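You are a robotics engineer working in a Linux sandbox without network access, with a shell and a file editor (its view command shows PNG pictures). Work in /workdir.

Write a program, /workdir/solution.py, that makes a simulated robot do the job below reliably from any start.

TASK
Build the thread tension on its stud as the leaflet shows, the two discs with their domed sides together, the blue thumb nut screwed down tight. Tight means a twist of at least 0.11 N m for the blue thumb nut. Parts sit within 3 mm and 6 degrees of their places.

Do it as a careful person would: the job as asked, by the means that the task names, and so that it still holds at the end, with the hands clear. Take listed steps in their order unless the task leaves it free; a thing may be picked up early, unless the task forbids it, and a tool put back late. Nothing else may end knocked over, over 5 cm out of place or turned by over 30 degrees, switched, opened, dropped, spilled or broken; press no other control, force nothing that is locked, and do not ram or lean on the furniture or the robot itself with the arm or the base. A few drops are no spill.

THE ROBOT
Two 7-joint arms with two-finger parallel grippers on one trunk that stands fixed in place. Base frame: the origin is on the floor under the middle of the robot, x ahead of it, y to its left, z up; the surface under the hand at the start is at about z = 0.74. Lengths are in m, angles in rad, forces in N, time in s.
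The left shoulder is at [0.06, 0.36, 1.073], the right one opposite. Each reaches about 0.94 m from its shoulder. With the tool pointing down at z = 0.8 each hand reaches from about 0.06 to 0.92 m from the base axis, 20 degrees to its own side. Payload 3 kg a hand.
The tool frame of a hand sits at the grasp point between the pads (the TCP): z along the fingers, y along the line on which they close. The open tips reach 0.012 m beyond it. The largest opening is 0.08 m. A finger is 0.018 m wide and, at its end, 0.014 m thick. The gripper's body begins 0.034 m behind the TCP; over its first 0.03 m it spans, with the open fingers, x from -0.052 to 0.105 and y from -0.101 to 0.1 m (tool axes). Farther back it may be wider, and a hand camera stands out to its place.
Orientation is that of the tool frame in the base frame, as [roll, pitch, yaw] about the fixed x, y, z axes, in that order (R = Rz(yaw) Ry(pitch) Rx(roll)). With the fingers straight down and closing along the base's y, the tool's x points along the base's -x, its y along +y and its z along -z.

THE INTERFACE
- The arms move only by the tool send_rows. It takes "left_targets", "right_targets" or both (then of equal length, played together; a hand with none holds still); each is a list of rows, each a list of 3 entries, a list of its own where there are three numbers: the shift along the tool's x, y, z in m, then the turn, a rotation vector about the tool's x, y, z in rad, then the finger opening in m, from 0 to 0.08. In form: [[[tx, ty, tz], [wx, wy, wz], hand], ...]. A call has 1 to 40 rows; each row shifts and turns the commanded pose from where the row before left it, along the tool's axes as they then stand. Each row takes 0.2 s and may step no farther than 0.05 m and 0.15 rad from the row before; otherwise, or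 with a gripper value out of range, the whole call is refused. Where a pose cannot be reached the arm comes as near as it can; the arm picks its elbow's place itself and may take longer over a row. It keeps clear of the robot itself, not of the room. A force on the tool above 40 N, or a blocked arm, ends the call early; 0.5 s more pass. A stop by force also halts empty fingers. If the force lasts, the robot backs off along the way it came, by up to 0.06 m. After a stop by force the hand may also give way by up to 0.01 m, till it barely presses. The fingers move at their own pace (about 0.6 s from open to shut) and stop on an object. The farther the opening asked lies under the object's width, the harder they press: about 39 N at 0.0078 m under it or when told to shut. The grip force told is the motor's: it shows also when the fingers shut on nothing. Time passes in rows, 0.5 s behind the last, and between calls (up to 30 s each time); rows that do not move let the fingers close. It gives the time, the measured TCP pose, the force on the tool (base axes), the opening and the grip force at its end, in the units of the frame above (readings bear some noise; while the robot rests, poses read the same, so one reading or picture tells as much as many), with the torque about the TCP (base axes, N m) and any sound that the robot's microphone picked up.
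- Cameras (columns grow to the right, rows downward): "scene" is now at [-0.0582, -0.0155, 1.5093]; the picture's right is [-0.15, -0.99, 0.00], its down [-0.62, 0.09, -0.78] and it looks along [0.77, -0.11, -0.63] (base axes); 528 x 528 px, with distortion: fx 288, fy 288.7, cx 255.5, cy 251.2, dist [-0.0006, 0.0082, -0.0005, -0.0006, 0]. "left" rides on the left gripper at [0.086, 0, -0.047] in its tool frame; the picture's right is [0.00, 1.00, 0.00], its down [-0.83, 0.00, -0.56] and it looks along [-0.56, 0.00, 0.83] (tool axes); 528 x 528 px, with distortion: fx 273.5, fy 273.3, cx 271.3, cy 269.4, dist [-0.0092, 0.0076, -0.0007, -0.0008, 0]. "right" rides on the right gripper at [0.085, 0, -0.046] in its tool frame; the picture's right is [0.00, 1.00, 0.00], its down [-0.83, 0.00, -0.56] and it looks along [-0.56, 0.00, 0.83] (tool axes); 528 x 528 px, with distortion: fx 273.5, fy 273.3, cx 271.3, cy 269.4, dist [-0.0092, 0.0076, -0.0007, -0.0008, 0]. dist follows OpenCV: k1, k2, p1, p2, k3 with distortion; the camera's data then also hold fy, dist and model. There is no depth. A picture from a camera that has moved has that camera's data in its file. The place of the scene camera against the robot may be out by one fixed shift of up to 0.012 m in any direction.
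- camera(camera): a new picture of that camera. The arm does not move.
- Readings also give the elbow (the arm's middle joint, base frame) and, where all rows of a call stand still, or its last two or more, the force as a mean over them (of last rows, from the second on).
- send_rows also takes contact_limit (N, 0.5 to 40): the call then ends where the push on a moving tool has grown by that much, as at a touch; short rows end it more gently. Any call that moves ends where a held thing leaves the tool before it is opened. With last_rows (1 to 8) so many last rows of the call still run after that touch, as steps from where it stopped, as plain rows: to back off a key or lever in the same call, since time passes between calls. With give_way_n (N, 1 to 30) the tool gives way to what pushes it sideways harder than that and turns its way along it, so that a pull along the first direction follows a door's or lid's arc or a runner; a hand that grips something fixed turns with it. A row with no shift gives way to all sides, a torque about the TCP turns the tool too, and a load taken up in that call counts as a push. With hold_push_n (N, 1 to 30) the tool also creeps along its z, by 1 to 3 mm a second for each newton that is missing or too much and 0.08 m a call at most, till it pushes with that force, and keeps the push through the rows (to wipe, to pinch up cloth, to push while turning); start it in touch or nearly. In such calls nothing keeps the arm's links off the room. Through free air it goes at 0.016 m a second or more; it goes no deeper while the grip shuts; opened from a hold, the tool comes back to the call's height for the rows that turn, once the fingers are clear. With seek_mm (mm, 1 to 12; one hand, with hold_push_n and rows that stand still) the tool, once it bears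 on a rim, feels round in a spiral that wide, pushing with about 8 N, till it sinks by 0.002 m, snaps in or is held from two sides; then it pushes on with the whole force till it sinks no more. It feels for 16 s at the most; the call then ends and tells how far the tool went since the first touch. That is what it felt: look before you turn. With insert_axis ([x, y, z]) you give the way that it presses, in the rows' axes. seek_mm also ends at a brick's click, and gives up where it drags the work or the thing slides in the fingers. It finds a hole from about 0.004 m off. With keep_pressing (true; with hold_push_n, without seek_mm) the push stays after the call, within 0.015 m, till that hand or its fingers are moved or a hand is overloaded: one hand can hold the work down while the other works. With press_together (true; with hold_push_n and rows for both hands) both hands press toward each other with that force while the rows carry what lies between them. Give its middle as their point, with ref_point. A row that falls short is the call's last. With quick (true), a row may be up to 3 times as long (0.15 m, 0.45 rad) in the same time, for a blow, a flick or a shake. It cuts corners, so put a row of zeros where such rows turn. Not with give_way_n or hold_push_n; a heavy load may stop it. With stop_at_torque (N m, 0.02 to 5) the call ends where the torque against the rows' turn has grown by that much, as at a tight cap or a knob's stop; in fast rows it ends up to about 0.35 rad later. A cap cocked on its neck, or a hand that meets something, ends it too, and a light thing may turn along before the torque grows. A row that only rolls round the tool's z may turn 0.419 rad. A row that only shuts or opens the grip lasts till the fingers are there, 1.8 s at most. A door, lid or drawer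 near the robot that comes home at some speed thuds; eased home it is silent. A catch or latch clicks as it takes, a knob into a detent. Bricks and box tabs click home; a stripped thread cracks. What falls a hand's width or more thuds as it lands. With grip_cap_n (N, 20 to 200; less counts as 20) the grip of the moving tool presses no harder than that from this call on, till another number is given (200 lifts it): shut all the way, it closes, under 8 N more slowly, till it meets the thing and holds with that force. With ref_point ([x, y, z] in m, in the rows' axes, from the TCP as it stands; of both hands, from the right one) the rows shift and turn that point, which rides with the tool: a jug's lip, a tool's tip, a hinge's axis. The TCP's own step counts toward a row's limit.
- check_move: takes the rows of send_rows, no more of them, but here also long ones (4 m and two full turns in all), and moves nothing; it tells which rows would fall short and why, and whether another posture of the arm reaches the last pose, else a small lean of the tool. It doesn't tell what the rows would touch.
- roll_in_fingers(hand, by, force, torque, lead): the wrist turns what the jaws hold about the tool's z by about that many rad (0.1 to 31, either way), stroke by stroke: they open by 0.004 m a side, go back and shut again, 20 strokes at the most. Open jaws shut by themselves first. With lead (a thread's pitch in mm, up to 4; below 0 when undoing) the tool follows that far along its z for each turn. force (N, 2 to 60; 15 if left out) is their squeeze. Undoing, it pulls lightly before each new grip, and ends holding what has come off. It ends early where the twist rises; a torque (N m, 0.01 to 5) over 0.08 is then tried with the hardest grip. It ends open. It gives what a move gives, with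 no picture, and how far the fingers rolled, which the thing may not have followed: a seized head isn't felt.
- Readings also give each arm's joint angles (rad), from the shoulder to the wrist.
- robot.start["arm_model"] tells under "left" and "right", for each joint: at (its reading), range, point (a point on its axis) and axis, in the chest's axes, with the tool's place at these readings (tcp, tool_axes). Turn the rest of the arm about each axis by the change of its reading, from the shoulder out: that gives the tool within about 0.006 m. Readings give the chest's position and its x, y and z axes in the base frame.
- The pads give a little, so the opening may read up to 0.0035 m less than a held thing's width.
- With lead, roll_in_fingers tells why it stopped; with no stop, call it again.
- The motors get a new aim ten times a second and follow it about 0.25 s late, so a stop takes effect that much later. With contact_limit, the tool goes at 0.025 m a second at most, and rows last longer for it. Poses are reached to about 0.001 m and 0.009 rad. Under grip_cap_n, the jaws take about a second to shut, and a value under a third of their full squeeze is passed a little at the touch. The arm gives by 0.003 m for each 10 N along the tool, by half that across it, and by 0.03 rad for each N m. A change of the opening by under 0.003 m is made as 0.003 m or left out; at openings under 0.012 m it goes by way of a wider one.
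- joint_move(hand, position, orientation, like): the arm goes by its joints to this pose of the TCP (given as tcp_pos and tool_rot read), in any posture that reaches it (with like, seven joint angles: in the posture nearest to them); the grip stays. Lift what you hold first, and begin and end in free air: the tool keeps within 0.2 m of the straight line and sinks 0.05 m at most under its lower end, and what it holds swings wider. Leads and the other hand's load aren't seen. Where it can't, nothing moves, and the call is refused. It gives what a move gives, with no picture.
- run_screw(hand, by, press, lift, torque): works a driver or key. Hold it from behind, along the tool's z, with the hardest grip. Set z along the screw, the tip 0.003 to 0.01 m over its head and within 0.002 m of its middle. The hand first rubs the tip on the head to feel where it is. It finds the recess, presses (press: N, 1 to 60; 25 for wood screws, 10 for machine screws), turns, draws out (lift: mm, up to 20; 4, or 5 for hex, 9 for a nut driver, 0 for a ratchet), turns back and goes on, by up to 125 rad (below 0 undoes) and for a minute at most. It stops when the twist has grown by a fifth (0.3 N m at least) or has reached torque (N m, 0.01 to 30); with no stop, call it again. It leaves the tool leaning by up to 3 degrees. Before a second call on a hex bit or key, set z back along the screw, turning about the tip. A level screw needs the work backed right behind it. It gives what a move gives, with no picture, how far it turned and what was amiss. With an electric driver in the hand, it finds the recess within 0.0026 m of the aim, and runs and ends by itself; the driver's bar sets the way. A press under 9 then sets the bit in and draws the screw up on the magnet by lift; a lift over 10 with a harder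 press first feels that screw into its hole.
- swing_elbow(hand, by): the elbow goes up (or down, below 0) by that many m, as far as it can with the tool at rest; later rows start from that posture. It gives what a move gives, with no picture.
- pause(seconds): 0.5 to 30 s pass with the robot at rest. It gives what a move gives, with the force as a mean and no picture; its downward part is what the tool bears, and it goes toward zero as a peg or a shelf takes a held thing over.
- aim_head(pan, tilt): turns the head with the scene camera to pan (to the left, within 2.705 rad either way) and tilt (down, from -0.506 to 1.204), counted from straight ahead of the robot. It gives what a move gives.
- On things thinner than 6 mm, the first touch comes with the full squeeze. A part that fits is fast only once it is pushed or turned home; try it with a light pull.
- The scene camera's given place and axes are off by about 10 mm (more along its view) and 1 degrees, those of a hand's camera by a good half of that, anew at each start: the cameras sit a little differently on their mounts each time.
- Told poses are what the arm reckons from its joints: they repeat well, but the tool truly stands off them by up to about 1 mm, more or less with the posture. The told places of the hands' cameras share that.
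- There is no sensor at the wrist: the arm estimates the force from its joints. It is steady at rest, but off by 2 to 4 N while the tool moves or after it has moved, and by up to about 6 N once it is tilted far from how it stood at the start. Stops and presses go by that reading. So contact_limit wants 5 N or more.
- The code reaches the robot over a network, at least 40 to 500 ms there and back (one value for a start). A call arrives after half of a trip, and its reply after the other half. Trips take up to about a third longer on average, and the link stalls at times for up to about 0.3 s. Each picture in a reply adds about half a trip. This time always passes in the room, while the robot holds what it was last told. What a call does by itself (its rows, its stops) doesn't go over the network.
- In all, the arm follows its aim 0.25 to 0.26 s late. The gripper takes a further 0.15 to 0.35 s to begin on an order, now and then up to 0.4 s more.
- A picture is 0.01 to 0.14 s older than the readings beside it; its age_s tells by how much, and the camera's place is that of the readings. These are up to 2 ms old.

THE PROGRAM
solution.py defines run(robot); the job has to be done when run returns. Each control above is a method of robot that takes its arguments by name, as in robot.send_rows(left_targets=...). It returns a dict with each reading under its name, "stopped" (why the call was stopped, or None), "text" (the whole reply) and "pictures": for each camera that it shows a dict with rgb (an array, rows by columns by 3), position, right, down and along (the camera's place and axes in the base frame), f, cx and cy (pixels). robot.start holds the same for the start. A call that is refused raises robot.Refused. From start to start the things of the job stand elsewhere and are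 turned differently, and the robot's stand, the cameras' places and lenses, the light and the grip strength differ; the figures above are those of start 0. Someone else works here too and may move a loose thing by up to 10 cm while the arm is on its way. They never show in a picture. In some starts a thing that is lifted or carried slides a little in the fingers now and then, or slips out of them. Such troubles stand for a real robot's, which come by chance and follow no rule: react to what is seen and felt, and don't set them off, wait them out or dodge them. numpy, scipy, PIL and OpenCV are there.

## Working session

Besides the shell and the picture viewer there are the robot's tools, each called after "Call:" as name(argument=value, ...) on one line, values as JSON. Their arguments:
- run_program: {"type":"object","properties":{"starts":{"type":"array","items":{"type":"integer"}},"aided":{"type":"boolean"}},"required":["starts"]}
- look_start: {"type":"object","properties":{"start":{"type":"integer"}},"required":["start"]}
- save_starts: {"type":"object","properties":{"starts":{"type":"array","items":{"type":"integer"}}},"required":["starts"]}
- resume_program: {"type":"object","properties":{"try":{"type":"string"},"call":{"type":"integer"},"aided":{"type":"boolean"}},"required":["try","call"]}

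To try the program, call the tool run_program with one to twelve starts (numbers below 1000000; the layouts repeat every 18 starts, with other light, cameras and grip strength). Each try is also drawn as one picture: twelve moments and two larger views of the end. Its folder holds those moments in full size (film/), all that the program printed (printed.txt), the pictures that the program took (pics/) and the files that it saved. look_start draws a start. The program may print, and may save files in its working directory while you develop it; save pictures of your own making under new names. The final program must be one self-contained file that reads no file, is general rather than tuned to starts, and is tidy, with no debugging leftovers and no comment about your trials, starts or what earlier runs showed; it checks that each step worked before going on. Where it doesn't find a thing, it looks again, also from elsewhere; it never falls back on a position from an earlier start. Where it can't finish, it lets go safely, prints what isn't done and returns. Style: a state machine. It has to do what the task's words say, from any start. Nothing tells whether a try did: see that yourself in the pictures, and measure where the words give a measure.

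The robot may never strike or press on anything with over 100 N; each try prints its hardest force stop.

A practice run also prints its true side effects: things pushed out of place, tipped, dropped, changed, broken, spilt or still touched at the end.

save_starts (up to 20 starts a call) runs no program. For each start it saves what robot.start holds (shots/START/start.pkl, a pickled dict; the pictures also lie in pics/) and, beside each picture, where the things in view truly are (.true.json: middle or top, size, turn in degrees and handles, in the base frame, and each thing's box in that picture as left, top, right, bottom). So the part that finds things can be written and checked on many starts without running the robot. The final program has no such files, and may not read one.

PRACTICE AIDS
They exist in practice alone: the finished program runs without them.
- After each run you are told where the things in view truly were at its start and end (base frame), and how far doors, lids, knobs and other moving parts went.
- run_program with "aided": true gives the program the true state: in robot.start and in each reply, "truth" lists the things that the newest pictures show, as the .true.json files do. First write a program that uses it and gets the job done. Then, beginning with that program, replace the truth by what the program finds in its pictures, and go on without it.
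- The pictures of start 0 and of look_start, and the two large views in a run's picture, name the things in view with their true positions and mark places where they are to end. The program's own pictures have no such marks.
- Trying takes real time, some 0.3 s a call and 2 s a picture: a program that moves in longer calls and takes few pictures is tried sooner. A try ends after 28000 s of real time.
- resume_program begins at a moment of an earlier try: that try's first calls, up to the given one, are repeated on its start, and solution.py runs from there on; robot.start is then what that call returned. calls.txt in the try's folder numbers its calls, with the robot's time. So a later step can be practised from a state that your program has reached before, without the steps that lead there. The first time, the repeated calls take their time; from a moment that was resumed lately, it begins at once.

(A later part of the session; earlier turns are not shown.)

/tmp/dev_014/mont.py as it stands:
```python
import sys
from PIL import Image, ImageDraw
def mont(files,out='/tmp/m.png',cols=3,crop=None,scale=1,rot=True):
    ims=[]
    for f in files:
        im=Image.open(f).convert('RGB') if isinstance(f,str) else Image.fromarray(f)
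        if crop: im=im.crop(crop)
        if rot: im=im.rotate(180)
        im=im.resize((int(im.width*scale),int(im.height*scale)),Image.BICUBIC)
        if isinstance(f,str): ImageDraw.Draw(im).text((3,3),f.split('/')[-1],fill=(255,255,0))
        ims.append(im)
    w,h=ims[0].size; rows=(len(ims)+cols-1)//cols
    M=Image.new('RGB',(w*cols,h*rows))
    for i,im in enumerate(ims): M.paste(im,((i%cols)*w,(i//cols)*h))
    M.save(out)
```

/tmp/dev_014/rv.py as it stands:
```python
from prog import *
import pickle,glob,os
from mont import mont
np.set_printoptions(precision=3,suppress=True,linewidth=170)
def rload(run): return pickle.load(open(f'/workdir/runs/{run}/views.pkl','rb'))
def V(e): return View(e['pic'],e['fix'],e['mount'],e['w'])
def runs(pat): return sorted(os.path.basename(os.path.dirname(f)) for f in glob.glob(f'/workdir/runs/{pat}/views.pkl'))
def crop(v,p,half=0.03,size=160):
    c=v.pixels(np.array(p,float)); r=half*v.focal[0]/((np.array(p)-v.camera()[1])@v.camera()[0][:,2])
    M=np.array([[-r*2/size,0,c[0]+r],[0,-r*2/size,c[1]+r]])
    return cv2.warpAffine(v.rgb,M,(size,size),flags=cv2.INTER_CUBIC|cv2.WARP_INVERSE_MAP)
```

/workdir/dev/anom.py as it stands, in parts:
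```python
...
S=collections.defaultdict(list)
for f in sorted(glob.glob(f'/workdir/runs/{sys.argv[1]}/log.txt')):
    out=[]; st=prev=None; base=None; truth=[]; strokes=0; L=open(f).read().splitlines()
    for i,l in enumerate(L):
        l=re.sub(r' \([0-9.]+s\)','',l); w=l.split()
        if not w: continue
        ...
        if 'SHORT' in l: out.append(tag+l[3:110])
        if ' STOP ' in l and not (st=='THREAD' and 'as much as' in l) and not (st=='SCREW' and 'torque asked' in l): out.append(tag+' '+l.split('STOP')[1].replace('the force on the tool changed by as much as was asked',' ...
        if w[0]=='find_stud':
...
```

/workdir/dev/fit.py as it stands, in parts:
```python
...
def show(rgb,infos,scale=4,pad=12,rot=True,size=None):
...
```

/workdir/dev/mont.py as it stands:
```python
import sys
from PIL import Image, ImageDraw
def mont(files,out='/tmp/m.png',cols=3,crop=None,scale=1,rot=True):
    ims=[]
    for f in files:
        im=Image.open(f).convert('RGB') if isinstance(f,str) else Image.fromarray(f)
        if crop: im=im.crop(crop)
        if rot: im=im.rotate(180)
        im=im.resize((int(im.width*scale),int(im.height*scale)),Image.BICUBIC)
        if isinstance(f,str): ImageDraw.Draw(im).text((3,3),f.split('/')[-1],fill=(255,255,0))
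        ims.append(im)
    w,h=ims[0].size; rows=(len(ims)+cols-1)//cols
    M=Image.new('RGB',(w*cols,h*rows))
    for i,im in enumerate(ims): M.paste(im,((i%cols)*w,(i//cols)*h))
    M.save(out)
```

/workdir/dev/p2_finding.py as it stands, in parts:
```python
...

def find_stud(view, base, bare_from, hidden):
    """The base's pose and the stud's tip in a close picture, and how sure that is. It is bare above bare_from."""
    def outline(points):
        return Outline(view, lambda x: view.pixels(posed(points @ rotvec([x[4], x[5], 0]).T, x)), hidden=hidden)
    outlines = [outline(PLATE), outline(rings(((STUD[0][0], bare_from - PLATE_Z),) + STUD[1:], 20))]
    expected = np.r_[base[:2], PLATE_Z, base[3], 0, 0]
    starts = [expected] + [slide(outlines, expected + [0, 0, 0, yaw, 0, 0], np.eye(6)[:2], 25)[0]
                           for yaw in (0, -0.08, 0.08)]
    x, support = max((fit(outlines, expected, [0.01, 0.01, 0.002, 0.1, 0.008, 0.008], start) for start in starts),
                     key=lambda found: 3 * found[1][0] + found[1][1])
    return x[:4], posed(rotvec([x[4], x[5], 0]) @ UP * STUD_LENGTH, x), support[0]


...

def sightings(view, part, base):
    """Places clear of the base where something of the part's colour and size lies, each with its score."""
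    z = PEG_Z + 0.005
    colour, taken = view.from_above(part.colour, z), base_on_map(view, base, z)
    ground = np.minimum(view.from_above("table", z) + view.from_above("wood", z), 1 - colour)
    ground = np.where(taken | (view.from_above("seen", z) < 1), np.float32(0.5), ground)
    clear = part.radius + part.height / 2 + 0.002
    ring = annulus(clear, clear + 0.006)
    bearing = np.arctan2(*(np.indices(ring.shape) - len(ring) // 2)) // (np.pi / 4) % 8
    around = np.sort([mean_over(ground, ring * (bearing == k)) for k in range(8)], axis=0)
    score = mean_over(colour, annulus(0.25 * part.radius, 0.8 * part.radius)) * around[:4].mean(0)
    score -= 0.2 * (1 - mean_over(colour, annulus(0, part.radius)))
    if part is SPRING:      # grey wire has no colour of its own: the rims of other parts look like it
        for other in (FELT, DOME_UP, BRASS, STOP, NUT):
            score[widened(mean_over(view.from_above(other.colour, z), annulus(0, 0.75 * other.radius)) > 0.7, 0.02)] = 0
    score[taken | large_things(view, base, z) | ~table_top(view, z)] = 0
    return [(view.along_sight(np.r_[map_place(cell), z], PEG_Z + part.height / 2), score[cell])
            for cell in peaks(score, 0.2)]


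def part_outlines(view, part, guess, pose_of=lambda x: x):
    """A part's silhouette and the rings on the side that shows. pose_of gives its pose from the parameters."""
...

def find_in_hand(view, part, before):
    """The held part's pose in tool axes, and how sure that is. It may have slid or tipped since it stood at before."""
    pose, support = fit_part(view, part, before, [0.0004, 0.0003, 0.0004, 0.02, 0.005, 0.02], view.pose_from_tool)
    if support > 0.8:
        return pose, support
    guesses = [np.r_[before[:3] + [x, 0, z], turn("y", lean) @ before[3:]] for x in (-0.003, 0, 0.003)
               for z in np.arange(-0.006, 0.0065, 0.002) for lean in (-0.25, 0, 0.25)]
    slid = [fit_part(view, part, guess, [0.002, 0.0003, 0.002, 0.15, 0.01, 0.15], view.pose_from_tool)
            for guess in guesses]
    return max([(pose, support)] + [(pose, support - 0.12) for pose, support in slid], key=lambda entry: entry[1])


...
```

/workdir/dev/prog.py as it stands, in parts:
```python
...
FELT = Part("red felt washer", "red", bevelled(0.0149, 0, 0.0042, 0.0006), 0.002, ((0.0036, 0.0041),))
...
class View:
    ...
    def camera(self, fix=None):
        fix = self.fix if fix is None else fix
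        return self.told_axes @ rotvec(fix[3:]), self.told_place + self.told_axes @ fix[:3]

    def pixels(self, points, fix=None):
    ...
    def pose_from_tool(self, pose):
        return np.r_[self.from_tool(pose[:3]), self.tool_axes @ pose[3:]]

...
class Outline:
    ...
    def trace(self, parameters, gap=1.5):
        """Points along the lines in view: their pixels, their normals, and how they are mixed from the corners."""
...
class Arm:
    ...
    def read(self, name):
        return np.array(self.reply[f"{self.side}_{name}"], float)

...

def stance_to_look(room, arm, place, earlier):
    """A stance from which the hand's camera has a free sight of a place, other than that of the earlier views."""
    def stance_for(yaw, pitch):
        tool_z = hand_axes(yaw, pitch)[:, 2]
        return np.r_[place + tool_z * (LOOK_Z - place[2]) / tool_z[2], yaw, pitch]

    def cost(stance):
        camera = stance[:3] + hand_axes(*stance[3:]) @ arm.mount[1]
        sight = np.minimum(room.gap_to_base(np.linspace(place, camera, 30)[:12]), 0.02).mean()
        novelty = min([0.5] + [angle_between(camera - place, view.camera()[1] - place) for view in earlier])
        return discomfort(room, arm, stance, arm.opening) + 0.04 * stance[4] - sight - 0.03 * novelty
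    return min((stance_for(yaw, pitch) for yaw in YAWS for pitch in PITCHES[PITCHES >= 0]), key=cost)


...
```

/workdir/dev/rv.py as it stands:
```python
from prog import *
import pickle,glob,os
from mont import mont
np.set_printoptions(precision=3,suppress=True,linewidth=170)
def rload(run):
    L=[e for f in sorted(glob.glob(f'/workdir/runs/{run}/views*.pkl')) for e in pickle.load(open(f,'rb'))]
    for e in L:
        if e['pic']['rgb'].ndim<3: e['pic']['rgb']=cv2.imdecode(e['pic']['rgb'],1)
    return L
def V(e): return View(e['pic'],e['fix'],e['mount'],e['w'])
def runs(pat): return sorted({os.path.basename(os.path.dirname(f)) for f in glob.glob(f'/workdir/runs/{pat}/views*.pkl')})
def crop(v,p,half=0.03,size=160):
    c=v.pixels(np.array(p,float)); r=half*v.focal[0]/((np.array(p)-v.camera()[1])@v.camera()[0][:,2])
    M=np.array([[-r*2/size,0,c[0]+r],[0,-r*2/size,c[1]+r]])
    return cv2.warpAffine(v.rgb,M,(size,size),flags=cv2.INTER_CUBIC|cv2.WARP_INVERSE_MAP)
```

Call:
run_program(starts=[54,55,56,57,58,59,60,61], aided=true)

```text
start 54: the program ran to its end; ended at 997 s after 479 calls; force stops 0; side effects: none; picture: runs/019_start54/film.png
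truly, at the start (base frame, m): red felt washer middle [0.577, -0.3, 0.764], turned -79.0 degrees; tension disc middle [0.658, 0.07, 0.764], turned -107.0 degrees; tension disc middle [0.59, -0.365, 0.764], turned -79.0 degrees; brass release washer middle [0.618, -0.056, 0.764], turned -107.0 degrees; cone spring middle [0.677, 0.133, 0.771], turned -107.0 degrees; black stop washer middle [0.565, -0.235, 0.764], turned -79.0 degrees; blue thumb nut middle [0.638, 0.007, 0.768], turned -107.0 degrees; long peg board middle [0.648, 0.038, 0.753], turned -107.0 degrees; short peg board middle [0.577, -0.3, 0.753], turned -79.0 degrees; leaflet middle [0.883, -0.258, 0.873], turned -112.0 degrees
truly, at the end (base frame, m): red felt washer middle [0.669, -0.175, 0.78], turned -78.0 degrees; tension disc middle [0.669, -0.175, 0.784], turned -44.0 degrees; tension disc middle [0.669, -0.175, 0.789], turned -165.0 degrees; brass release washer middle [0.67, -0.175, 0.793], turned -107.0 degrees; cone spring middle [0.67, -0.175, 0.804], turned -45.0 degrees; black stop washer middle [0.669, -0.175, 0.814], turned -94.0 degrees; blue thumb nut middle [0.669, -0.175, 0.822], turned -118.0 degrees; short peg board middle [0.578, -0.299, 0.753], turned -79.0 degrees
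The tension disc, dome up has left the fingers; looking for it.
The tension disc, dome down has left the fingers; looking for it.
The cone spring has left the fingers; looking for it.
The cone spring has left the fingers; looking for it.
The cone spring has left the fingers; looking for it.
The cone spring has left the fingers; looking for it.
The cone spring has left the fingers; looking for it.
The cone spring has left the fingers; looking for it.
The black stop washer has left the fingers; looking for it.
The blue thumb nut has left the fingers; looking for it. built 7 SURV11 MEAS23 GRAS21 LAY_3 TURN0 THRE7 SCRE1

start 55: the program ran to its end; ended at 899 s after 439 calls; force stops 0; side effects: none; picture: runs/019_start55/film.png
truly, at the start (base frame, m): red felt washer middle [0.71, -0.095, 0.764], turned -55.0 degrees; tension disc middle [0.743, 0.371, 0.764], turned -91.0 degrees; tension disc middle [0.748, -0.149, 0.764], turned -55.0 degrees; brass release washer middle [0.741, 0.239, 0.764], turned -91.0 degrees; cone spring middle [0.743, 0.437, 0.771], turned -91.0 degrees; black stop washer middle [0.673, -0.041, 0.764], turned -55.0 degrees; blue thumb nut middle [0.742, 0.305, 0.768], turned -91.0 degrees; short peg board middle [0.71, -0.095, 0.753], turned -55.0 degrees; long peg board middle [0.742, 0.338, 0.753], turned -91.0 degrees
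truly, at the end (base frame, m): tension disc middle [0.796, 0.108, 0.784], turned -132.0 degrees; tension disc middle [0.795, 0.108, 0.789], turned -41.0 degrees; brass release washer middle [0.796, 0.108, 0.793], turned -106.0 degrees; cone spring middle [0.797, 0.108, 0.804], turned 15.0 degrees; black stop washer middle [0.795, 0.108, 0.814], turned -132.0 degrees; blue thumb nut middle [0.796, 0.108, 0.822], turned -26.0 degrees
The tension disc, dome up has left the fingers; looking for it.
The tension disc, dome down has left the fingers; looking for it.
The cone spring has left the fingers; looking for it.
The cone spring has left the fingers; looking for it.
The black stop washer has left the fingers; looking for it.
The blue thumb nut has left the fingers; looking for it. built 7 SURV7 MEAS19 GRAS17 LAY_4 TURN0 THRE9 SCRE1

start 56: the program ran to its end; ended at 853 s after 441 calls; force stops 1, the hardest at 42 N; side effects: none; picture: runs/019_start56/film.png
truly, at the start (base frame, m): red felt washer middle [0.639, -0.244, 0.764], turned -82.0 degrees; tension disc middle [0.634, 0.211, 0.764], turned -82.0 degrees; tension disc middle [0.648, -0.309, 0.764], turned -82.0 degrees; brass release washer middle [0.652, 0.08, 0.764], turned -82.0 degrees; cone spring middle [0.625, 0.276, 0.771], turned -82.0 degrees; black stop washer middle [0.629, -0.178, 0.764], turned -82.0 degrees; blue thumb nut middle [0.643, 0.146, 0.768], turned -82.0 degrees; long peg board middle [0.639, 0.178, 0.753], turned -82.0 degrees; short peg board middle [0.639, -0.244, 0.753], turned -82.0 degrees
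truly, at the end (base frame, m): red felt washer middle [0.669, -0.026, 0.78], turned -81.0 degrees; tension disc middle [0.668, -0.026, 0.784], turned 73.0 degrees; tension disc middle [0.668, -0.026, 0.789], turned -165.0 degrees; brass release washer middle [0.668, -0.026, 0.793], turned -39.0 degrees; cone spring middle [0.7, 0.034, 0.749], turned 37.0 degrees; black stop washer middle [0.629, -0.178, 0.764], turned -82.0 degrees; blue thumb nut middle [0.649, 0.14, 0.768], turned -81.0 degrees; short peg board middle [0.639, -0.244, 0.753], turned -82.0 degrees
The tension disc, dome up has left the fingers; looking for it.
The tension disc, dome down has left the fingers; looking for it.
The cone spring has left the fingers; looking for it.
The cone spring has left the fingers; looking for it.
Cannot get the cone spring into its place.
Not done: cone spring; black stop washer; blue thumb nut built 4 SURV5 MEAS41 GRAS38 LAY_2 TURN1 THRE4 SCRE0

start 57: the program ran to its end; ended at 726 s after 415 calls; force stops 0; side effects: tension thumb on the floor; picture: runs/019_start57/film.png
truly, at the start (base frame, m): red felt washer middle [0.558, -0.084, 0.764], turned -66.0 degrees; tension disc middle [0.543, 0.254, 0.764], turned -109.0 degrees; tension disc middle [0.584, -0.144, 0.764], turned -66.0 degrees; brass release washer middle [0.499, 0.13, 0.764], turned -109.0 degrees; cone spring middle [0.564, 0.317, 0.771], turned -109.0 degrees; black stop washer middle [0.531, -0.024, 0.764], turned -66.0 degrees; blue thumb nut middle [0.521, 0.192, 0.768], turned -109.0 degrees; long peg board middle [0.532, 0.223, 0.753], turned -109.0 degrees; short peg board middle [0.558, -0.084, 0.753], turned -66.0 degrees; leaflet middle [0.865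, 0.039, 0.873], turned -84.0 degrees
truly, at the end (base frame, m): tension disc middle [0.654, 0.085, 0.784], turned -140.0 degrees; tension disc middle [0.654, 0.085, 0.789], turned -140.0 degrees; brass release washer middle [0.654, 0.085, 0.793], turned -107.0 degrees; cone spring middle [0.654, 0.084, 0.804], turned -77.0 degrees; black stop washer middle [0.654, 0.085, 0.814], turned -87.0 degrees; long peg board middle [0.532, 0.223, 0.753], turned -109.0 degrees
The tension disc, dome up has left the fingers; looking for it.
The tension disc, dome up has left the fingers; looking for it.
The tension disc, dome down has left the fingers; looking for it.
The cone spring has left the fingers; looking for it.
The cone spring has left the fingers; looking for it.
The black stop washer has left the fingers; looking for it.
The blue thumb nut has left the fingers; looking for it.
Cannot find the blue thumb nut.
Not done: blue thumb nut built 6 SURV16 MEAS18 GRAS15 LAY_2 TURN1 THRE5 SCRE0

start 58: the program ran to its end; ended at 736 s after 361 calls; force stops 0; side effects: none; picture: runs/019_start58/film.png
truly, at the start (base frame, m): red felt washer middle [0.603, -0.196, 0.764], turned -90.0 degrees; tension disc middle [0.66, 0.201, 0.764], turned -122.0 degrees; tension disc middle [0.603, -0.262, 0.764], turned -90.0 degrees; brass release washer middle [0.59, 0.09, 0.764], turned -122.0 degrees; cone spring middle [0.696, 0.257, 0.771], turned -122.0 degrees; black stop washer middle [0.602, -0.13, 0.764], turned -90.0 degrees; blue thumb nut middle [0.625, 0.146, 0.768], turned -122.0 degrees; short peg board middle [0.603, -0.196, 0.753], turned -90.0 degrees; long peg board middle [0.643, 0.173, 0.753], turned -122.0 degrees
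truly, at the end (base frame, m): red felt washer middle [0.702, -0.081, 0.78], turned -90.0 degrees; tension disc middle [0.702, -0.082, 0.784], turned -47.0 degrees; tension disc middle [0.702, -0.082, 0.789], turned -158.0 degrees; brass release washer middle [0.702, -0.082, 0.793], turned -123.0 degrees; cone spring middle [0.701, -0.082, 0.804], turned -96.0 degrees; black stop washer middle [0.702, -0.082, 0.814], turned -37.0 degrees; blue thumb nut middle [0.702, -0.082, 0.822], turned 164.0 degrees; short peg board middle [0.603, -0.196, 0.753], turned -90.0 degrees
The tension disc, dome up has left the fingers; looking for it.
The tension disc, dome down has left the fingers; looking for it.
The cone spring has left the fingers; looking for it.
The black stop washer has left the fingers; looking for it.
The blue thumb nut has left the fingers; looking for it. built 7 SURV6 MEAS15 GRAS13 LAY_2 TURN1 THRE6 SCRE1

start 59: the program ran to its end; ended at 747 s after 428 calls; force stops 0; side effects: none; picture: runs/019_start59/film.png
truly, at the start (base frame, m): red felt washer middle [0.564, -0.343, 0.764], turned -126.0 degrees; tension disc middle [0.591, 0.046, 0.764], turned -79.0 degrees; tension disc middle [0.525, -0.396, 0.764], turned -126.0 degrees; brass release washer middle [0.617, -0.084, 0.764], turned -79.0 degrees; cone spring middle [0.579, 0.111, 0.771], turned -79.0 degrees; black stop washer middle [0.603, -0.29, 0.764], turned -126.0 degrees; blue thumb nut middle [0.604, -0.019, 0.768], turned -79.0 degrees; short peg board middle [0.564, -0.343, 0.753], turned -126.0 degrees
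truly, at the end (base frame, m): red felt washer middle [0.646, -0.188, 0.78], turned -141.0 degrees; tension disc middle [0.646, -0.188, 0.784], turned 75.0 degrees; tension disc middle [0.646, -0.189, 0.789], turned -156.0 degrees; brass release washer middle [0.646, -0.188, 0.793], turned -46.0 degrees; cone spring middle [0.649, -0.121, 0.749], turned -60.0 degrees; black stop washer middle [0.603, -0.29, 0.764], turned -126.0 degrees; blue thumb nut middle [0.603, -0.018, 0.768], turned -78.0 degrees; short peg board middle [0.564, -0.343, 0.753], turned -126.0 degrees
The tension disc, dome up has left the fingers; looking for it.
The tension disc, dome down has left the fingers; looking for it.
The cone spring has left the fingers; looking for it.
The cone spring has left the fingers; looking for it.
Cannot get the cone spring into its place.
Not done: cone spring; black stop washer; blue thumb nut built 4 SURV5 MEAS43 GRAS26 LAY_2 TURN1 THRE5 SCRE0

start 60: the program ran to its end; ended at 1227 s after 650 calls; force stops 0; side effects: none; picture: runs/019_start60/film.png
truly, at the start (base frame, m): red felt washer middle [0.702, -0.216, 0.764], turned -60.0 degrees; tension disc middle [0.645, 0.311, 0.764], turned -80.0 degrees; tension disc middle [0.735, -0.273, 0.764], turned -60.0 degrees; brass release washer middle [0.669, 0.181, 0.764], turned -80.0 degrees; cone spring middle [0.633, 0.376, 0.771], turned -80.0 degrees; black stop washer middle [0.668, -0.159, 0.764], turned -60.0 degrees; blue thumb nut middle [0.657, 0.246, 0.768], turned -80.0 degrees; short peg board middle [0.702, -0.216, 0.753], turned -60.0 degrees; long peg board middle [0.651, 0.279, 0.753], turned -80.0 degrees
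truly, at the end (base frame, m): tension disc middle [0.692, 0.021, 0.784], turned -75.0 degrees; tension disc middle [0.692, 0.022, 0.789], turned -105.0 degrees; brass release washer middle [0.692, 0.022, 0.793], turned -76.0 degrees; cone spring middle [0.691, 0.021, 0.804], turned 167.0 degrees; black stop washer middle [0.693, 0.022, 0.814], turned -163.0 degrees; blue thumb nut middle [0.692, 0.022, 0.822], turned -61.0 degrees; long peg board middle [0.651, 0.278, 0.753], turned -80.0 degrees
The tension disc, dome up has left the fingers; looking for it.
The tension disc, dome down has left the fingers; looking for it.
The cone spring has left the fingers; looking for it.
The cone spring has left the fingers; looking for it.
The cone spring has left the fingers; looking for it.
The black stop washer has left the fingers; looking for it.
The black stop washer has left the fingers; looking for it.
The blue thumb nut has left the fingers; looking for it. built 7 SURV9 MEAS20 GRAS19 LAY_5 TURN2 THRE25 SCRE1

start 61: the program ran to its end; ended at 821 s after 363 calls; force stops 0; side effects: none; picture: runs/019_start61/film.png
truly, at the start (base frame, m): red felt washer middle [0.775, -0.127, 0.764], turned -92.0 degrees; tension disc middle [0.688, 0.252, 0.764], turned -114.0 degrees; tension disc middle [0.773, -0.193, 0.764], turned -92.0 degrees; brass release washer middle [0.635, 0.131, 0.764], turned -114.0 degrees; cone spring middle [0.714, 0.312, 0.771], turned -114.0 degrees; black stop washer middle [0.778, -0.062, 0.764], turned -92.0 degrees; blue thumb nut middle [0.661, 0.191, 0.768], turned -114.0 degrees; long peg board middle [0.675, 0.221, 0.753], turned -114.0 degrees
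truly, at the end (base frame, m): tension disc middle [0.702, 0.057, 0.784], turned 43.0 degrees; tension disc middle [0.702, 0.058, 0.789], turned -131.0 degrees; brass release washer middle [0.702, 0.058, 0.793], turned -84.0 degrees; cone spring middle [0.701, 0.059, 0.804], turned -118.0 degrees; black stop washer middle [0.702, 0.057, 0.814], turned -92.0 degrees; blue thumb nut middle [0.702, 0.058, 0.822], turned -127.0 degrees
The tension disc, dome up has left the fingers; looking for it.
The tension disc, dome down has left the fingers; looking for it.
The cone spring has left the fingers; looking for it.
The black stop washer has left the fingers; looking for it.
The blue thumb nut has left the fingers; looking for it. built 7 SURV7 MEAS18 GRAS13 LAY_2 TURN1 THRE5 SCRE1
```

```bash
cd /workdir; cat > dev/show.py <<'E'
import sys,re
# show.py run from_call to_call
L=open(f'/workdir/runs/{sys.argv[1]}/log.txt').read().splitlines(); a,b=int(sys.argv[2]),int(sys.argv[3]); on=False; out=''
for l in L:
    m=re.match(r'[A-Z_]+ t\S+ #(\d+)',l)
    if m: on=a<=int(m[1])<=b
    if not on: continue
    l=re.sub(r' \([0-9.]+s\)','',l).strip()
    l=l.replace('the force on the tool changed by as much as was asked','touch').replace('stance_to_','').replace('find_in_hand','hand').replace('sightings','sight').replace('find_stud','stud').replace('truth','T').replace('0.00','0').replace('-0 ','0 ').replace(', ',',').replace('0.','.')
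    if l.startswith('sight'): l=re.sub(r'\.\d(?=[ \]])','',l)
    if l.startswith('stud'): l='stud '+l.split('] ',1)[1]
    if l.startswith('CHOOSE'): continue
    out+=('\n'+' '.join(l.split()[:3:2]) if m else ' | '+l)
print(out)
E
python3 - <<'E'
import re,glob
for f in sorted(glob.glob('/workdir/runs/019_*/log.txt')):
    out=[];b=None
    for l in open(f):
        m=re.match(r'([A-Z_]+) t\S+ #(\d+) built(\d)',l)
        if 'STAGED' in l: out.append('*')
        if m:
            if m[3]!=b: b=m[3]; out.append(f' [{b}#{m[2]}]')
            out.append({'SURVEY':'S','INSPECT':'i','CHOOSE':'','MEASURE':'m','GRASP':'g','CHECK_HOLD':'h','TURN_OVER':'O','LAY_DOWN':'L','CARRY':'c','ALIGN':'','THREAD':'t','SCREW':'W','WITHDRAW':'.'}[m[1]]+(m[2] if m[1] in('SURVEY','TURN_OVER','LAY_DOWN') else ''))
    print(f.split('/')[-2][-2:],''.join(out))
E
```

```text
54  [0#0]S0imghcti [1#28]mghc*S43immghL67mghcti [2#89]mghc*S104imghL123mghcti [3#147]mghcti [4#165]mghc*S180imghS200imghS220imghc*S244imghL264mghS278imgmmghS313imghcti [5#347]mghc*S361imghcti [6#389]mghc*S404imghctiWi [7#478].
55  [0#0]S0imghcti [1#27]mmghc*S47immghcti [2#81]mghL93mghc*S112imghcti [3#139]mghcti [4#163]mghc*S178imghc*S202imghcttL246mghcL264mghL278mghcti [5#300]mghc*S314imghcti [6#342]mghc*S356imghctiWi [7#438].
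56  [0#0]S0imghcti [1#31]mmghc*S50immghO74L89mghcti [2#110]mghc*S126imghcti [3#160]mghL171mghcti [4#199]mghc*S215imgmgmgmgmgmghS269imgmgmgmgmgmgmgmgmgmgmgmgmgmgmgmgmgmgmgmgmgmgmgm.
57  [0#0]S0imghcti [1#30]mmghc*S49immghO72L87mghcS104immghcti [2#142]mghc*S157imgmghcti [3#192]mghL202mghcti [4#230]mghc*S245imghc*S269i [5#278]mghc*S293imghcti [6#327]mghc*S342iS351iS360iS369iS378iS387iS396iS405iS414.
58  [0#0]S0imghcti [1#30]mmghc*S50immghO74L89mghcti [2#117]mghc*S132imghL151mghcti [3#173]mghcti [4#197]mghc*S213i [5#222]mghc*S237imghcti [6#271]mghc*S286imghctiWi [7#360].
59  [0#0]S0imghL19mghctti [1#58]mmghc*S77immghO101L116mgmmghcti [2#152]mghc*S167imghcti [3#197]mghcti [4#220]mghc*S234imghc*S258immmmmmmmmmmmmmgmgmgmgmgmgmgmgmgmgmgmgmgmgmgm.
60  [0#0]S0imghctttttttttL109mghcti [1#137]mghc*S152immghO178L193mghcti [2#215]mghc*S230imghcti [3#260]mghctttttttttL352mghcti [4#374]mghc*S389imghc*S413imghcL435S437imghO456L471mghcti [5#493]mghc*S508imghcS529imghcti [6#557]mghc*S573imghctiWi [7#649].
61  [0#0]S0imghcti [1#32]mghc*S47immmS70immmgmghO106L121mghcti [2#143]mghc*S158imghcti [3#186]mghL197mghcti [4#218]mghc*S233i [5#242]mghc*S257imghcti [6#291]mghc*S307iWi [7#362].
```

```bash
cd /workdir; cat > dev/seq.py <<'E'
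import re,glob,sys
for f in sorted(glob.glob(f'/workdir/runs/{sys.argv[1]}*/log.txt')):
    out=[];b=None
    for l in open(f):
        m=re.match(r'([A-Z_]+) t\S+ #(\d+) built(\d)',l)
        if 'STAGED' in l: out.append('*')
        if m:
            if m[3]!=b: b=m[3]; out.append(f' [{b}#{m[2]}]')
            out.append({'SURVEY':'S','INSPECT':'i','CHOOSE':'','MEASURE':'m','GRASP':'g','CHECK_HOLD':'h','TURN_OVER':'O','LAY_DOWN':'L','CARRY':'c','ALIGN':'','THREAD':'t','SCREW':'W','WITHDRAW':'.'}.get(m[1],m[1][:3])+(m[2] if m[1] in('SURVEY','TURN_OVER','LAY_DOWN') else ''))
    print(f.split('/')[-2][9:],re.sub(r' \[\d#\d+\](S0i)?mghcti(Wi)?(?= )','',''.join(out)))
E
python3 dev/show.py 019_start60 10 60 | cut -c1-260;  python3 dev/show.py 019_start60 109 137 | cut -c1-260
```

```text
GRASP #14 | grasp [701.7 -216.3 768.5 0 0] | view5 #17 right [701.7 -215.3 768.8 -.01 -0] w.0411 T[([.702,-.216,.764],0)] | locate [705.5 -215.8 763.0 .07 -.03 1.00] .57
CHECK_HOLD #20 | view6 #21 right [705.2 -215.9 799.5 -.01 -0] w.0288 T[([.702,-.216,.794],0)] | hand [-.1 .1 5.8 -.08 0 -1.00] .92
CARRY #21 | place [691.4 21.1 808.9 0 .08]
ALIGN #22 | view7 #23 right [69.6 2.7 857.2 .01 .08] w.0288 T[([.687,.021,.852],5)] | hand [-.2 .2 5.8 -.08 0 -1.00] .84 | stud [692.0 22.0 826.2] .95
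ALIGN #24 | view8 #25 right [691.3 21.6 839.3 0 .08] w.0288 T[([.688,.021,.834],5)] | hand [-.2 .2 5.8 -.08 0 -1.00] .87 | stud [692.1 22.0 826.2] .95
THREAD #25 | #26 t48.3 STOP stopped in row 4 (right hand): touch |  z=[.6911,.0217,.8334] w=.0291
ALIGN #27 | view9 #28 right [691.2 21.7 839.2 0 .08] w.0291 T[([.688,.021,.834],6)] | hand [-.2 .2 5.8 -.07 0 -1.00] .93 | stud [692.1 22.0 826.4] .95
ALIGN #29 | view10 #30 right [691.1 21.6 839.2 0 .08] w.0291 T[([.688,.021,.834],6)] | hand [-.3 .1 5.8 -.06 0 -1.00] .91 | stud [692.0 22.0 826.4] .93
ALIGN #31 | view11 #32 right [69.0 22.3 839.2 0 .08] w.0291 T[([.687,.022,.834],6)] | hand [-.3 .2 5.9 -.06 0 -1.00] .91 | stud [692.1 21.9 826.3] .95
ALIGN #33 | view12 #34 right [69.1 21.3 838.9 0 .08] w.0291 T[([.687,.021,.834],6)] | hand [-.4 .1 5.9 -.06 0 -1.00] .91 | stud [692.0 21.9 826.1] .95
ALIGN #35 | view13 #36 right [691.0 21.6 839.3 0 .08] w.0291 T[([.688,.021,.834],6)] | hand [-.4 .2 6.0 -.06 0 -1.00] .91 | stud [692.4 21.9 826.2] .96
THREAD #36 | #37 t57.3 STOP stopped in row 4 (right hand): touch |  z=[.6905,.0219,.8332] w=.0291
ALIGN #38 | view14 #39 right [691.1 21.7 839.3 0 .08] w.0291 T[([.688,.022,.834],7)] | hand [-.4 .2 6.0 -.04 0 -1.00] .88 | stud [692.4 21.9 826.3] .95
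ALIGN #40 | view15 #41 right [691.0 21.7 839.3 0 .08] w.0291 T[([.688,.022,.834],7)] | hand [-.5 .1 6.0 -.04 0 -1.00] .90 | stud [692.3 21.9 826.3] .95
ALIGN #42 | view16 #43 right [691.9 21.7 839.1 0 .08] w.0291 T[([.689,.022,.834],7)] | hand [-.6 .2 6.0 -.04 0 -1.00] .87 | stud [692.2 21.7 826.3] .94
ALIGN #44 | view17 #45 right [691.9 21.7 839.2 0 .08] w.0291 T[([.689,.022,.834],7)] | hand [-.6 .2 6.1 -.03 0 -1.00] .85 | stud [692.2 21.7 826.3] .93
ALIGN #46 | view18 #47 right [69.8 21.6 839.3 0 .08] w.0291 T[([.688,.022,.834],7)] | hand [-.7 .2 6.1 -.03 0 -1.00] .88 | stud [692.1 21.7 826.3] .94
THREAD #47 | #48 t66.1 STOP stopped in row 4 (right hand): touch |  z=[.6907,.0219,.8328] w=.0291
ALIGN #49 | view19 #50 right [69.8 21.5 839.6 0 .08] w.0291 T[([.688,.022,.834],8)] | hand [-.6 .2 6.1 -.02 0 -1.00] .92 | stud [692.1 21.7 826.4] .95
ALIGN #51 | view20 #52 right [69.6 22.1 839.6 0 .02] w.0291 T[([.687,.022,.835],4)] | hand [-.6 .1 6.1 -.02 0 -1.00] .92 | stud [692.3 21.9 826.4] .96
ALIGN #53 | view21 #54 right [691.4 23.6 839.5 0 .02] w.0291 T[([.688,.023,.835],4)] | hand [-.6 .1 6.1 -.02 0 -1.00] .92 | stud [692.3 22.1 826.3] .96
ALIGN #55 | view22 #56 right [69.5 21.8 839.4 0 .02] w.0291 T[([.687,.022,.835],4)] | hand [-.6 .1 6.1 -.02 0 -1.00] .89 | stud [692.0 21.8 826.2] .95
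ALIGN #57 | view23 #58 right [691.4 22.1 839.3 0 .02] w.0291 T[([.688,.022,.834],4)] | hand [-.7 .1 6.1 -.02 0 -1.00] .85 | stud [692.2 21.8 826.4] .96
THREAD #58 | #59 t75.1 STOP stopped in row 4 (right hand): touch |  z=[.6912,.0224,.8329] w=.0291
ALIGN #60 | view24 #61 right [691.2 22.0 839.8 0 .02] w.0291 T[([.688,.022,.835],6)] | hand [-.5 .1 6.0 .01 0 -1.00] .96 | stud [692.2 21.8 826.3] .96

LAY_DOWN #109 | place [555.0 55.0 753.5 0 -.08]
MEASURE #112 | view46 #114 right [555.6 55.1 858.7 0 -0] w.0408 T[([.552,.054,.742],0)] | sight [539 53 764].95 | view47 #116 right [539.7 53.2 858.0 1.05 0] w.0408 T[([.552,.054,.742],0)] | measure [551.9 53.4 742.1 0 0 1.00] .95
GRASP #116 | grasp [551.9 53.4 751.7 0 0] | #118 t136.7 STOP stopped in row 13 (right hand): touch |  z=[.5522,.0535,.7525] w=.0408 | view48 #119 right [552.2 53.1 752.6 0 .01] w.0408 T[([.552,.054,.742],0)] | locate [551.7 54.3 742.5 0 0 1.00] 1.00
CHECK_HOLD #122 | view49 #123 right [552.3 54.1 801.1 0 .01] w.0288 T[([.552,.054,.791],0)] | hand [.2 .1 1.1 -.01 0 -1.00] 1.00
CARRY #123 | place [692.0 21.2 813.2 0 .01]
ALIGN #124 | view50 #125 right [691.6 21.7 859.7 0 .01] w.0288 T[([.692,.021,.849],1)] | hand [.2 .1 1.1 -.01 .01 -1.00] 1.00 | stud [691.7 21.9 826.2] .97
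ALIGN #126 | view51 #127 right [691.6 21.7 843.5 0 0] w.0288 T[([.692,.021,.833],0)] | hand [.2 .1 1.1 -.01 .01 -1.00] .96 | stud [692.1 22.0 826.3] .94
ALIGN #128 | view52 #129 right [692.5 21.6 843.7 0 0] w.0288 T[([.693,.022,.833],0)] | hand [.3 .1 1.1 -.01 .01 -1.00] .97 | stud [692.0 21.8 826.4] .96
ALIGN #130 | view53 #131 right [692.5 21.7 843.7 0 0] w.0288 T[([.693,.022,.833],0)] | hand [.3 .1 1.0 -.01 .01 -1.00] .98 | stud [692.0 21.8 826.4] .95
ALIGN #132 | view54 #133 right [691.5 21.6 842.7 0 .01] w.0288 T[([.692,.021,.832],1)] | hand [.3 .1 1.0 -.01 .01 -1.00] .99 | stud [692.0 21.9 826.3] .94
THREAD #133
INSPECT #135 | view55 #137 right [692.4 22.1 858.5 0 0] w.0408 T[([.692,.022,.78],0)] | stud [692.0 22.0 826.3] .97 | locate [691.4 21.5 78.4 0 0 1.00] .99 | The red felt washer is in place. | sight [643 31 764].94 | sight [731 -275 764].85
MEASURE #137 | view56 #140 left [642.1 309.4 858.5 0 -0] w.045 T[([.645,.311,.764],0),([.735,-.273,.764],180)] | sight [645 31 764].72 | view57 #142 left [645.3 31.1 857.9 .92 -0] w.045 T[([.645,.311,.764],0),([.735,-.273,.764],180)] | hole_rise 1.2 | hole_ris
```

```bash
cd /workdir; sed -i "s/\.replace('0\.','\.')//; s/    if l.startswith('sight')/    l=re.sub(r'(?<![0-9])0\\\\.','.',l)\n    if l.startswith('sight')/" dev/show.py; head -3 runs/019_start60/log.txt; python3 dev/show.py 019_start60 0 13 | cut -c1-460;  python3 dev/show.py 019_start60 260 276 | cut -c1-460; cd dev; cat > ov.py <<'E'
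from rv import *
def overlay(v,part,pose,half=.03,size=260,txt='',at=None):
    p=pose[:3] if at is None else at
    im=crop(v,p,half,size).copy(); c=v.pixels(np.array(p,float)); r=half*v.focal[0]/((np.array(p)-v.camera()[1])@v.camera()[0][:,2])
    for o in part_outlines(v,part,pose):
        for q in o.trace(pose,2.5)[0]: cv2.circle(im,tuple(((c+r-q)*size/2/r).round().astype(int).tolist()),0,(0,255,0),-1)
    cv2.putText(im,txt,(2,12),0,.42,(255,255,0)); return im
E
python3 - <<'E'
from ov import *
L=rload('019_start60'); ims=[]
for i in(3,4): ims.append(overlay(V(L[i]),FELT,L[5]['target']))
ims.append(overlay(V(L[5]),FELT,np.r_[.7055,.2158*-1,.763,.07,-.03,1]))
for i in(6,8,49):
    v=V(L[i]); ims.append(overlay(v,FELT,v.pose_from_tool(L[i+1]['held'])))
mont(ims,cols=6,rot=False)
E
```

```text
      calibrate_on_pads [ 0.0028 -0.0036  0.0006 -0.0001 -0.0004 -0.002 ] 0.91 (0.1s)
      calibrate_on_pads [ 0.0006  0.0031 -0.0084 -0.0004  0.0002 -0.0004] 0.96 (0.1s)
SURVEY t0 #0 built0  

SURVEY #0 | view0 #3 left [549.9 210.5 1080.1 0 0] w.0801 T[([.702,-.216,.764],0)] | view1 #6 right [550.3 -209.7 1080.1 0 -0] w.0801 T[([.702,-.216,.764],0)] | sight [704 -207 764].40 | sight [697 -219 764]1.00
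INSPECT #7 | view2 #9 left [691.1 22.9 857.2 0 0] w.0801 T[([.702,-.216,.764],0)] | stud [692.3 21.3 826.2] .95
MEASURE #9 | view3 #12 right [697.3 -219.8 858.2 0 -0] w.0411 T[([.702,-.216,.764],0)] | sight [700 -216 764].99 | view4 #14 right [700.9 -217.1 857.8 -1.04 0] w.0411 T[([.702,-.216,.764],0)] | measure [701.7 -216.3 762.6 .07 -.03 1.00] .87

MEASURE #260 | view91 #263 left [667.4 182.3 857.3 0 0] w.0381 T[([.667,.182,.764],0)] | sight [669 182 764].98 | view92 #265 left [669.6 182.0 858.3 .91 -0] w.0381 T[([.667,.182,.764],0)] | measure [668.9 182.4 762.2 .07 -.04 1.00] .75
GRASP #265 | grasp [668.9 182.4 768.2 0 0] | view93 #268 left [667.8 182.9 768.1 0 -0] w.0381 T[([.667,.182,.764],0)] | locate [674.2 181.0 762.1 .07 -.04 1.00] .51
CHECK_HOLD #271 | view94 #272 left [674.3 180.7 800.5 0 -0] w.0252 T[([.668,.181,.796],0)] | hand [-.3 -.0 5.5 -.09 0 -1.00] .98
CARRY #272 | place [690.7 21.8 808.5 0 .09]
ALIGN #273 | view95 #274 left [691.3 22.3 855.7 0 .09] w.0252 T[([.686,.022,.851],5)] | hand [-.1 -.1 5.9 -.09 0 -1.00] .93 | stud [692.2 21.5 826.3] .92
ALIGN #275 | view96 #276 left [691.4 21.8 838.8 0 .08] w.0252 T[([.686,.022,.834],5)] | hand [-.1 -.2 5.9 -.09 0 -1.00] .94 | stud [692.5 21.5 826.1] .90
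THREAD #276 | #277 t444.2 STOP stopped in row 4 (left hand): touch |  z=[.6916,.0216,.8333] w=.0252
```

View /tmp/m.png

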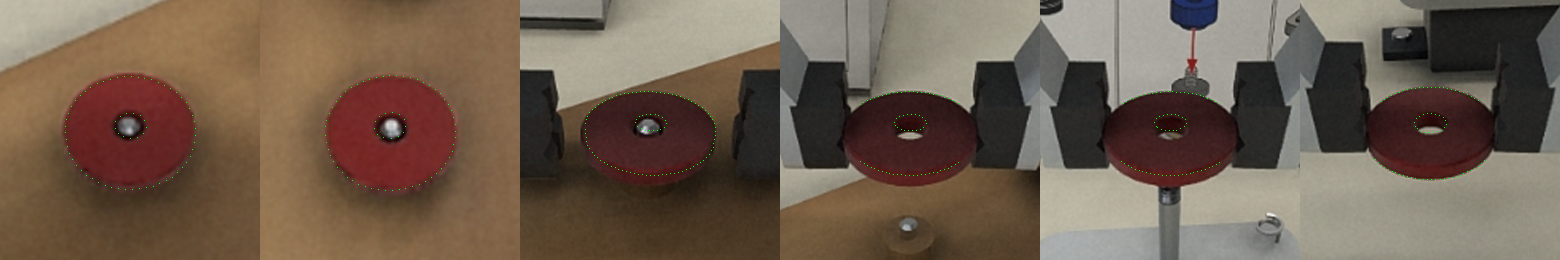

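```bash
cd /workdir; python3 dev/show.py 019_start56 215 250 | cut -c1-420; python3 dev/show.py 019_start56 262 300 | cut -c1-420; grep -h "above 40\|42" runs/019_start56/log.txt | grep STOP | head -3
```

```text
SURVEY #215 | view68 #218 left [549.2 210.0 1079.8 0 0] w.08 T[([.699,.036,.749],104)] | view69 #221 right [550.8 -211.1 1079.5 0 0] w.0795 T[([.699,.036,.749],104)] | sight [677 49 770].53 [626 -114 770].32 [659 -157 770].21 | sight [628 19 770].32 [623 -42 770].23 [623 -22 770].23
INSPECT #222 | view70 #224 left [670.2 -24.9 858.5 0 0] w.08 T[([.699,.036,.749],104)] | stud [668.7 -26.2 826.6] .97 | locate [663.9 -27.2 804.4 0 0 1.00] .12 | sight [633 25 770].34 | sight_by_shape [684 42 751].42
MEASURE #224 | view71 #226 left [676.3 49.7 857.7 0 0] w.0336 T[([.699,.036,.749],104)] | sight [675 43 770].45 [631 40 770].32 | view72 #228 left [676.3 43.0 858.8 -1.18 -0] w.0336 T[([.699,.036,.749],104)] | measure [698.7 36.0 748.2 .97 .12 -.22] .70
GRASP #228 | grasp [695.9 36.7 755.7 .39 0] | #230 t393.4 STOP stopped in row 4 (left hand): touch |  z=[.6957,.0369,.7905] w=.0336
MEASURE #231 | view73 #233 left [699.1 35.9 857.7 -.39 -0] w.0336 T[([.699,.036,.749],104)] | sight [682 46 770].43 [638 43 770].29 | view74 #235 left [682.0 46.0 858.3 .65 -0] w.0336 T[([.699,.036,.749],104)] | measure [695.9 35.9 748.8 0 0 -1.00] .63
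GRASP #235 | grasp [693.0 33.1 761.5 .79 0] | #237 t406.9 STOP stopped in row 10 (left hand): touch |  z=[.6927,.0336,.7646] w=.0336
MEASURE #238 | view75 #240 left [696.6 36.4 857.6 -.39 -0] w.0336 T[([.699,.036,.749],104)] | sight [682 46 770].44 [635 42 770].29 | view76 #242 left [682.0 46.4 857.7 .65 -0] w.0336 T[([.699,.036,.749],104)] | measure [699.7 35.9 747.3 .97 .16 -.19] .65
GRASP #242 | grasp [696.9 36.4 754.6 .39 0] | #244 t419.4 STOP stopped in row 5 (left hand): touch |  z=[.6969,.0372,.7905] w=.0336
MEASURE #245 | view77 #247 left [699.7 35.4 858.4 -.40 .01] w.0336 T[([.699,.036,.749],104)] | sight [683 46 770].41 [638 43 770].29 | view78 #249 left [683.6 46.9 857.9 .66 -.01] w.0336 T[([.699,.036,.749],104)] | measure [699.8 36.0 747.1 .97 .17 -.17] .64
GRASP #249 | grasp [696.9 36.4 754.2 .39 0] | #251 t431.6 STOP stopped in row 4 (left hand): touch |  z=[.6975,.0357,.7908] w=.0336

GRASP #263 | grasp [692.8 33.4 761.5 .79 0] | view83 #266 left [693.0 33.6 764.2 .78 0] w.0339 T[([.699,.036,.749],104)] | locate [703.7 39.1 748.8 0 0 -1.00] 0 | #267 t459.3 STOP stopped in row 1 (left hand): the force on the tool passed its limit at 42 N (the readings are from after the stop) |  z=[.6944,.0325,.7714] w=.018 | SHORT left [694.4 32.5 809.9] [693.5 33.4 802.7 .78 -0] [ .606  .86  -.159  1.487  .166  .
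CHECK_HOLD #268 | The cone spring has left the fingers; looking for it.
SURVEY #269 | view84 #272 left [460.0 339.1 1061.8 0 -0] w.0795 T[([.701,.034,.749],104)] | view85 #275 right [459.3 -339.1 1060.4 0 0] w.0795 T[([.701,.034,.749],104)] | sight [677 55 770].49 [596 311 770].27 [588 89 770].22 | sight [619 1 770].45
INSPECT #276 | view86 #278 left [668.8 -26.1 857.4 0 -0] w.0795 T[([.701,.034,.749],104)] | stud [668.7 -25.6 826.3] .97 | locate [659.8 -23.8 804.1 0 0 1.00] .03 | sight [630 22 770].37 [623 -18 770].21 | sight_by_shape [699 45 744].43
MEASURE #278 | view87 #280 left [678.0 54.8 858.4 0 0] w.0336 T[([.701,.034,.749],104)] | sight [680 40 770].52 [629 34 770].28 | view88 #282 left [680.3 41.1 858.5 -1.18 0] w.0336 T[([.701,.034,.749],104)] | measure [699.9 38.8 748.8 0 0 -1.00] .62
GRASP #282 | grasp [699.9 38.8 761.5 .52 0] | #284 t491.8 STOP stopped in row 10 (left hand): touch |  z=[.7,.0381,.7645] w=.0336
MEASURE #285 | view89 #287 left [699.4 39.4 857.6 -.26 0] w.0336 T[([.701,.034,.749],104)] | sight [685 42 770].49 [634 36 770].25 | view90 #289 left [685.7 42.3 858.3 -1.44 .01] w.0336 T[([.701,.034,.749],104)] | measure [702.9 33.3 744.1 .06 -.48 .88] .65
GRASP #289 | grasp [706.4 37.1 751.7 .13 0] | #291 t507.5 STOP stopped in row 12 (left hand): touch |  z=[.7058,.0364,.7644] w=.0336
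MEASURE #292 | view91 #294 left [703.1 33.9 858.0 -.65 -.01] w.0336 T[([.701,.034,.749],104)] | sight [690 45 770].46 [637 41 770].34 | view92 #296 left [689.6 45.5 858.2 .39 -0] w.0336 T[([.701,.034,.749],104)] | measure [701.5 33.9 746.5 .67 -.72 -.19] .76
GRASP #296 | grasp [702.3 39.5 753.3 .13 -.21] | #298 t520.9 STOP stopped in row 11 (left hand): touch |  z=[.7052,.0407,.7641] w=.0333
MEASURE #299 | view93 #301 left [700.5 32.9 857.9 -.53 -0] w.0336 T[([.701,.034,.749],104)] | sight [689 43 770].46 [635 39 770].35 | view94 #303 left [690.5 43.9 858.4 .52 -0] w.0336 T[([.701,.034,.749],104)] | measure [702.1 33.9 745.2 .58 -.81 .12] .63
    #267 t459.3 STOP stopped in row 1 (left hand): the force on the tool passed its limit at 42 N (the readings are from after the stop) |  z=[0.6944, 0.0325, 0.7714] w=0.018
    #354 t642.5 STOP stopped in row 12 (left hand): the force on the tool changed by as much as was asked |  z=[0.7047, 0.0362, 0.7645] w=0.0336
    #361 t658.3 STOP stopped in row 12 (left hand): the force on the tool changed by as much as was asked |  z=[0.701, 0.0342, 0.7648] w=0.0336
```

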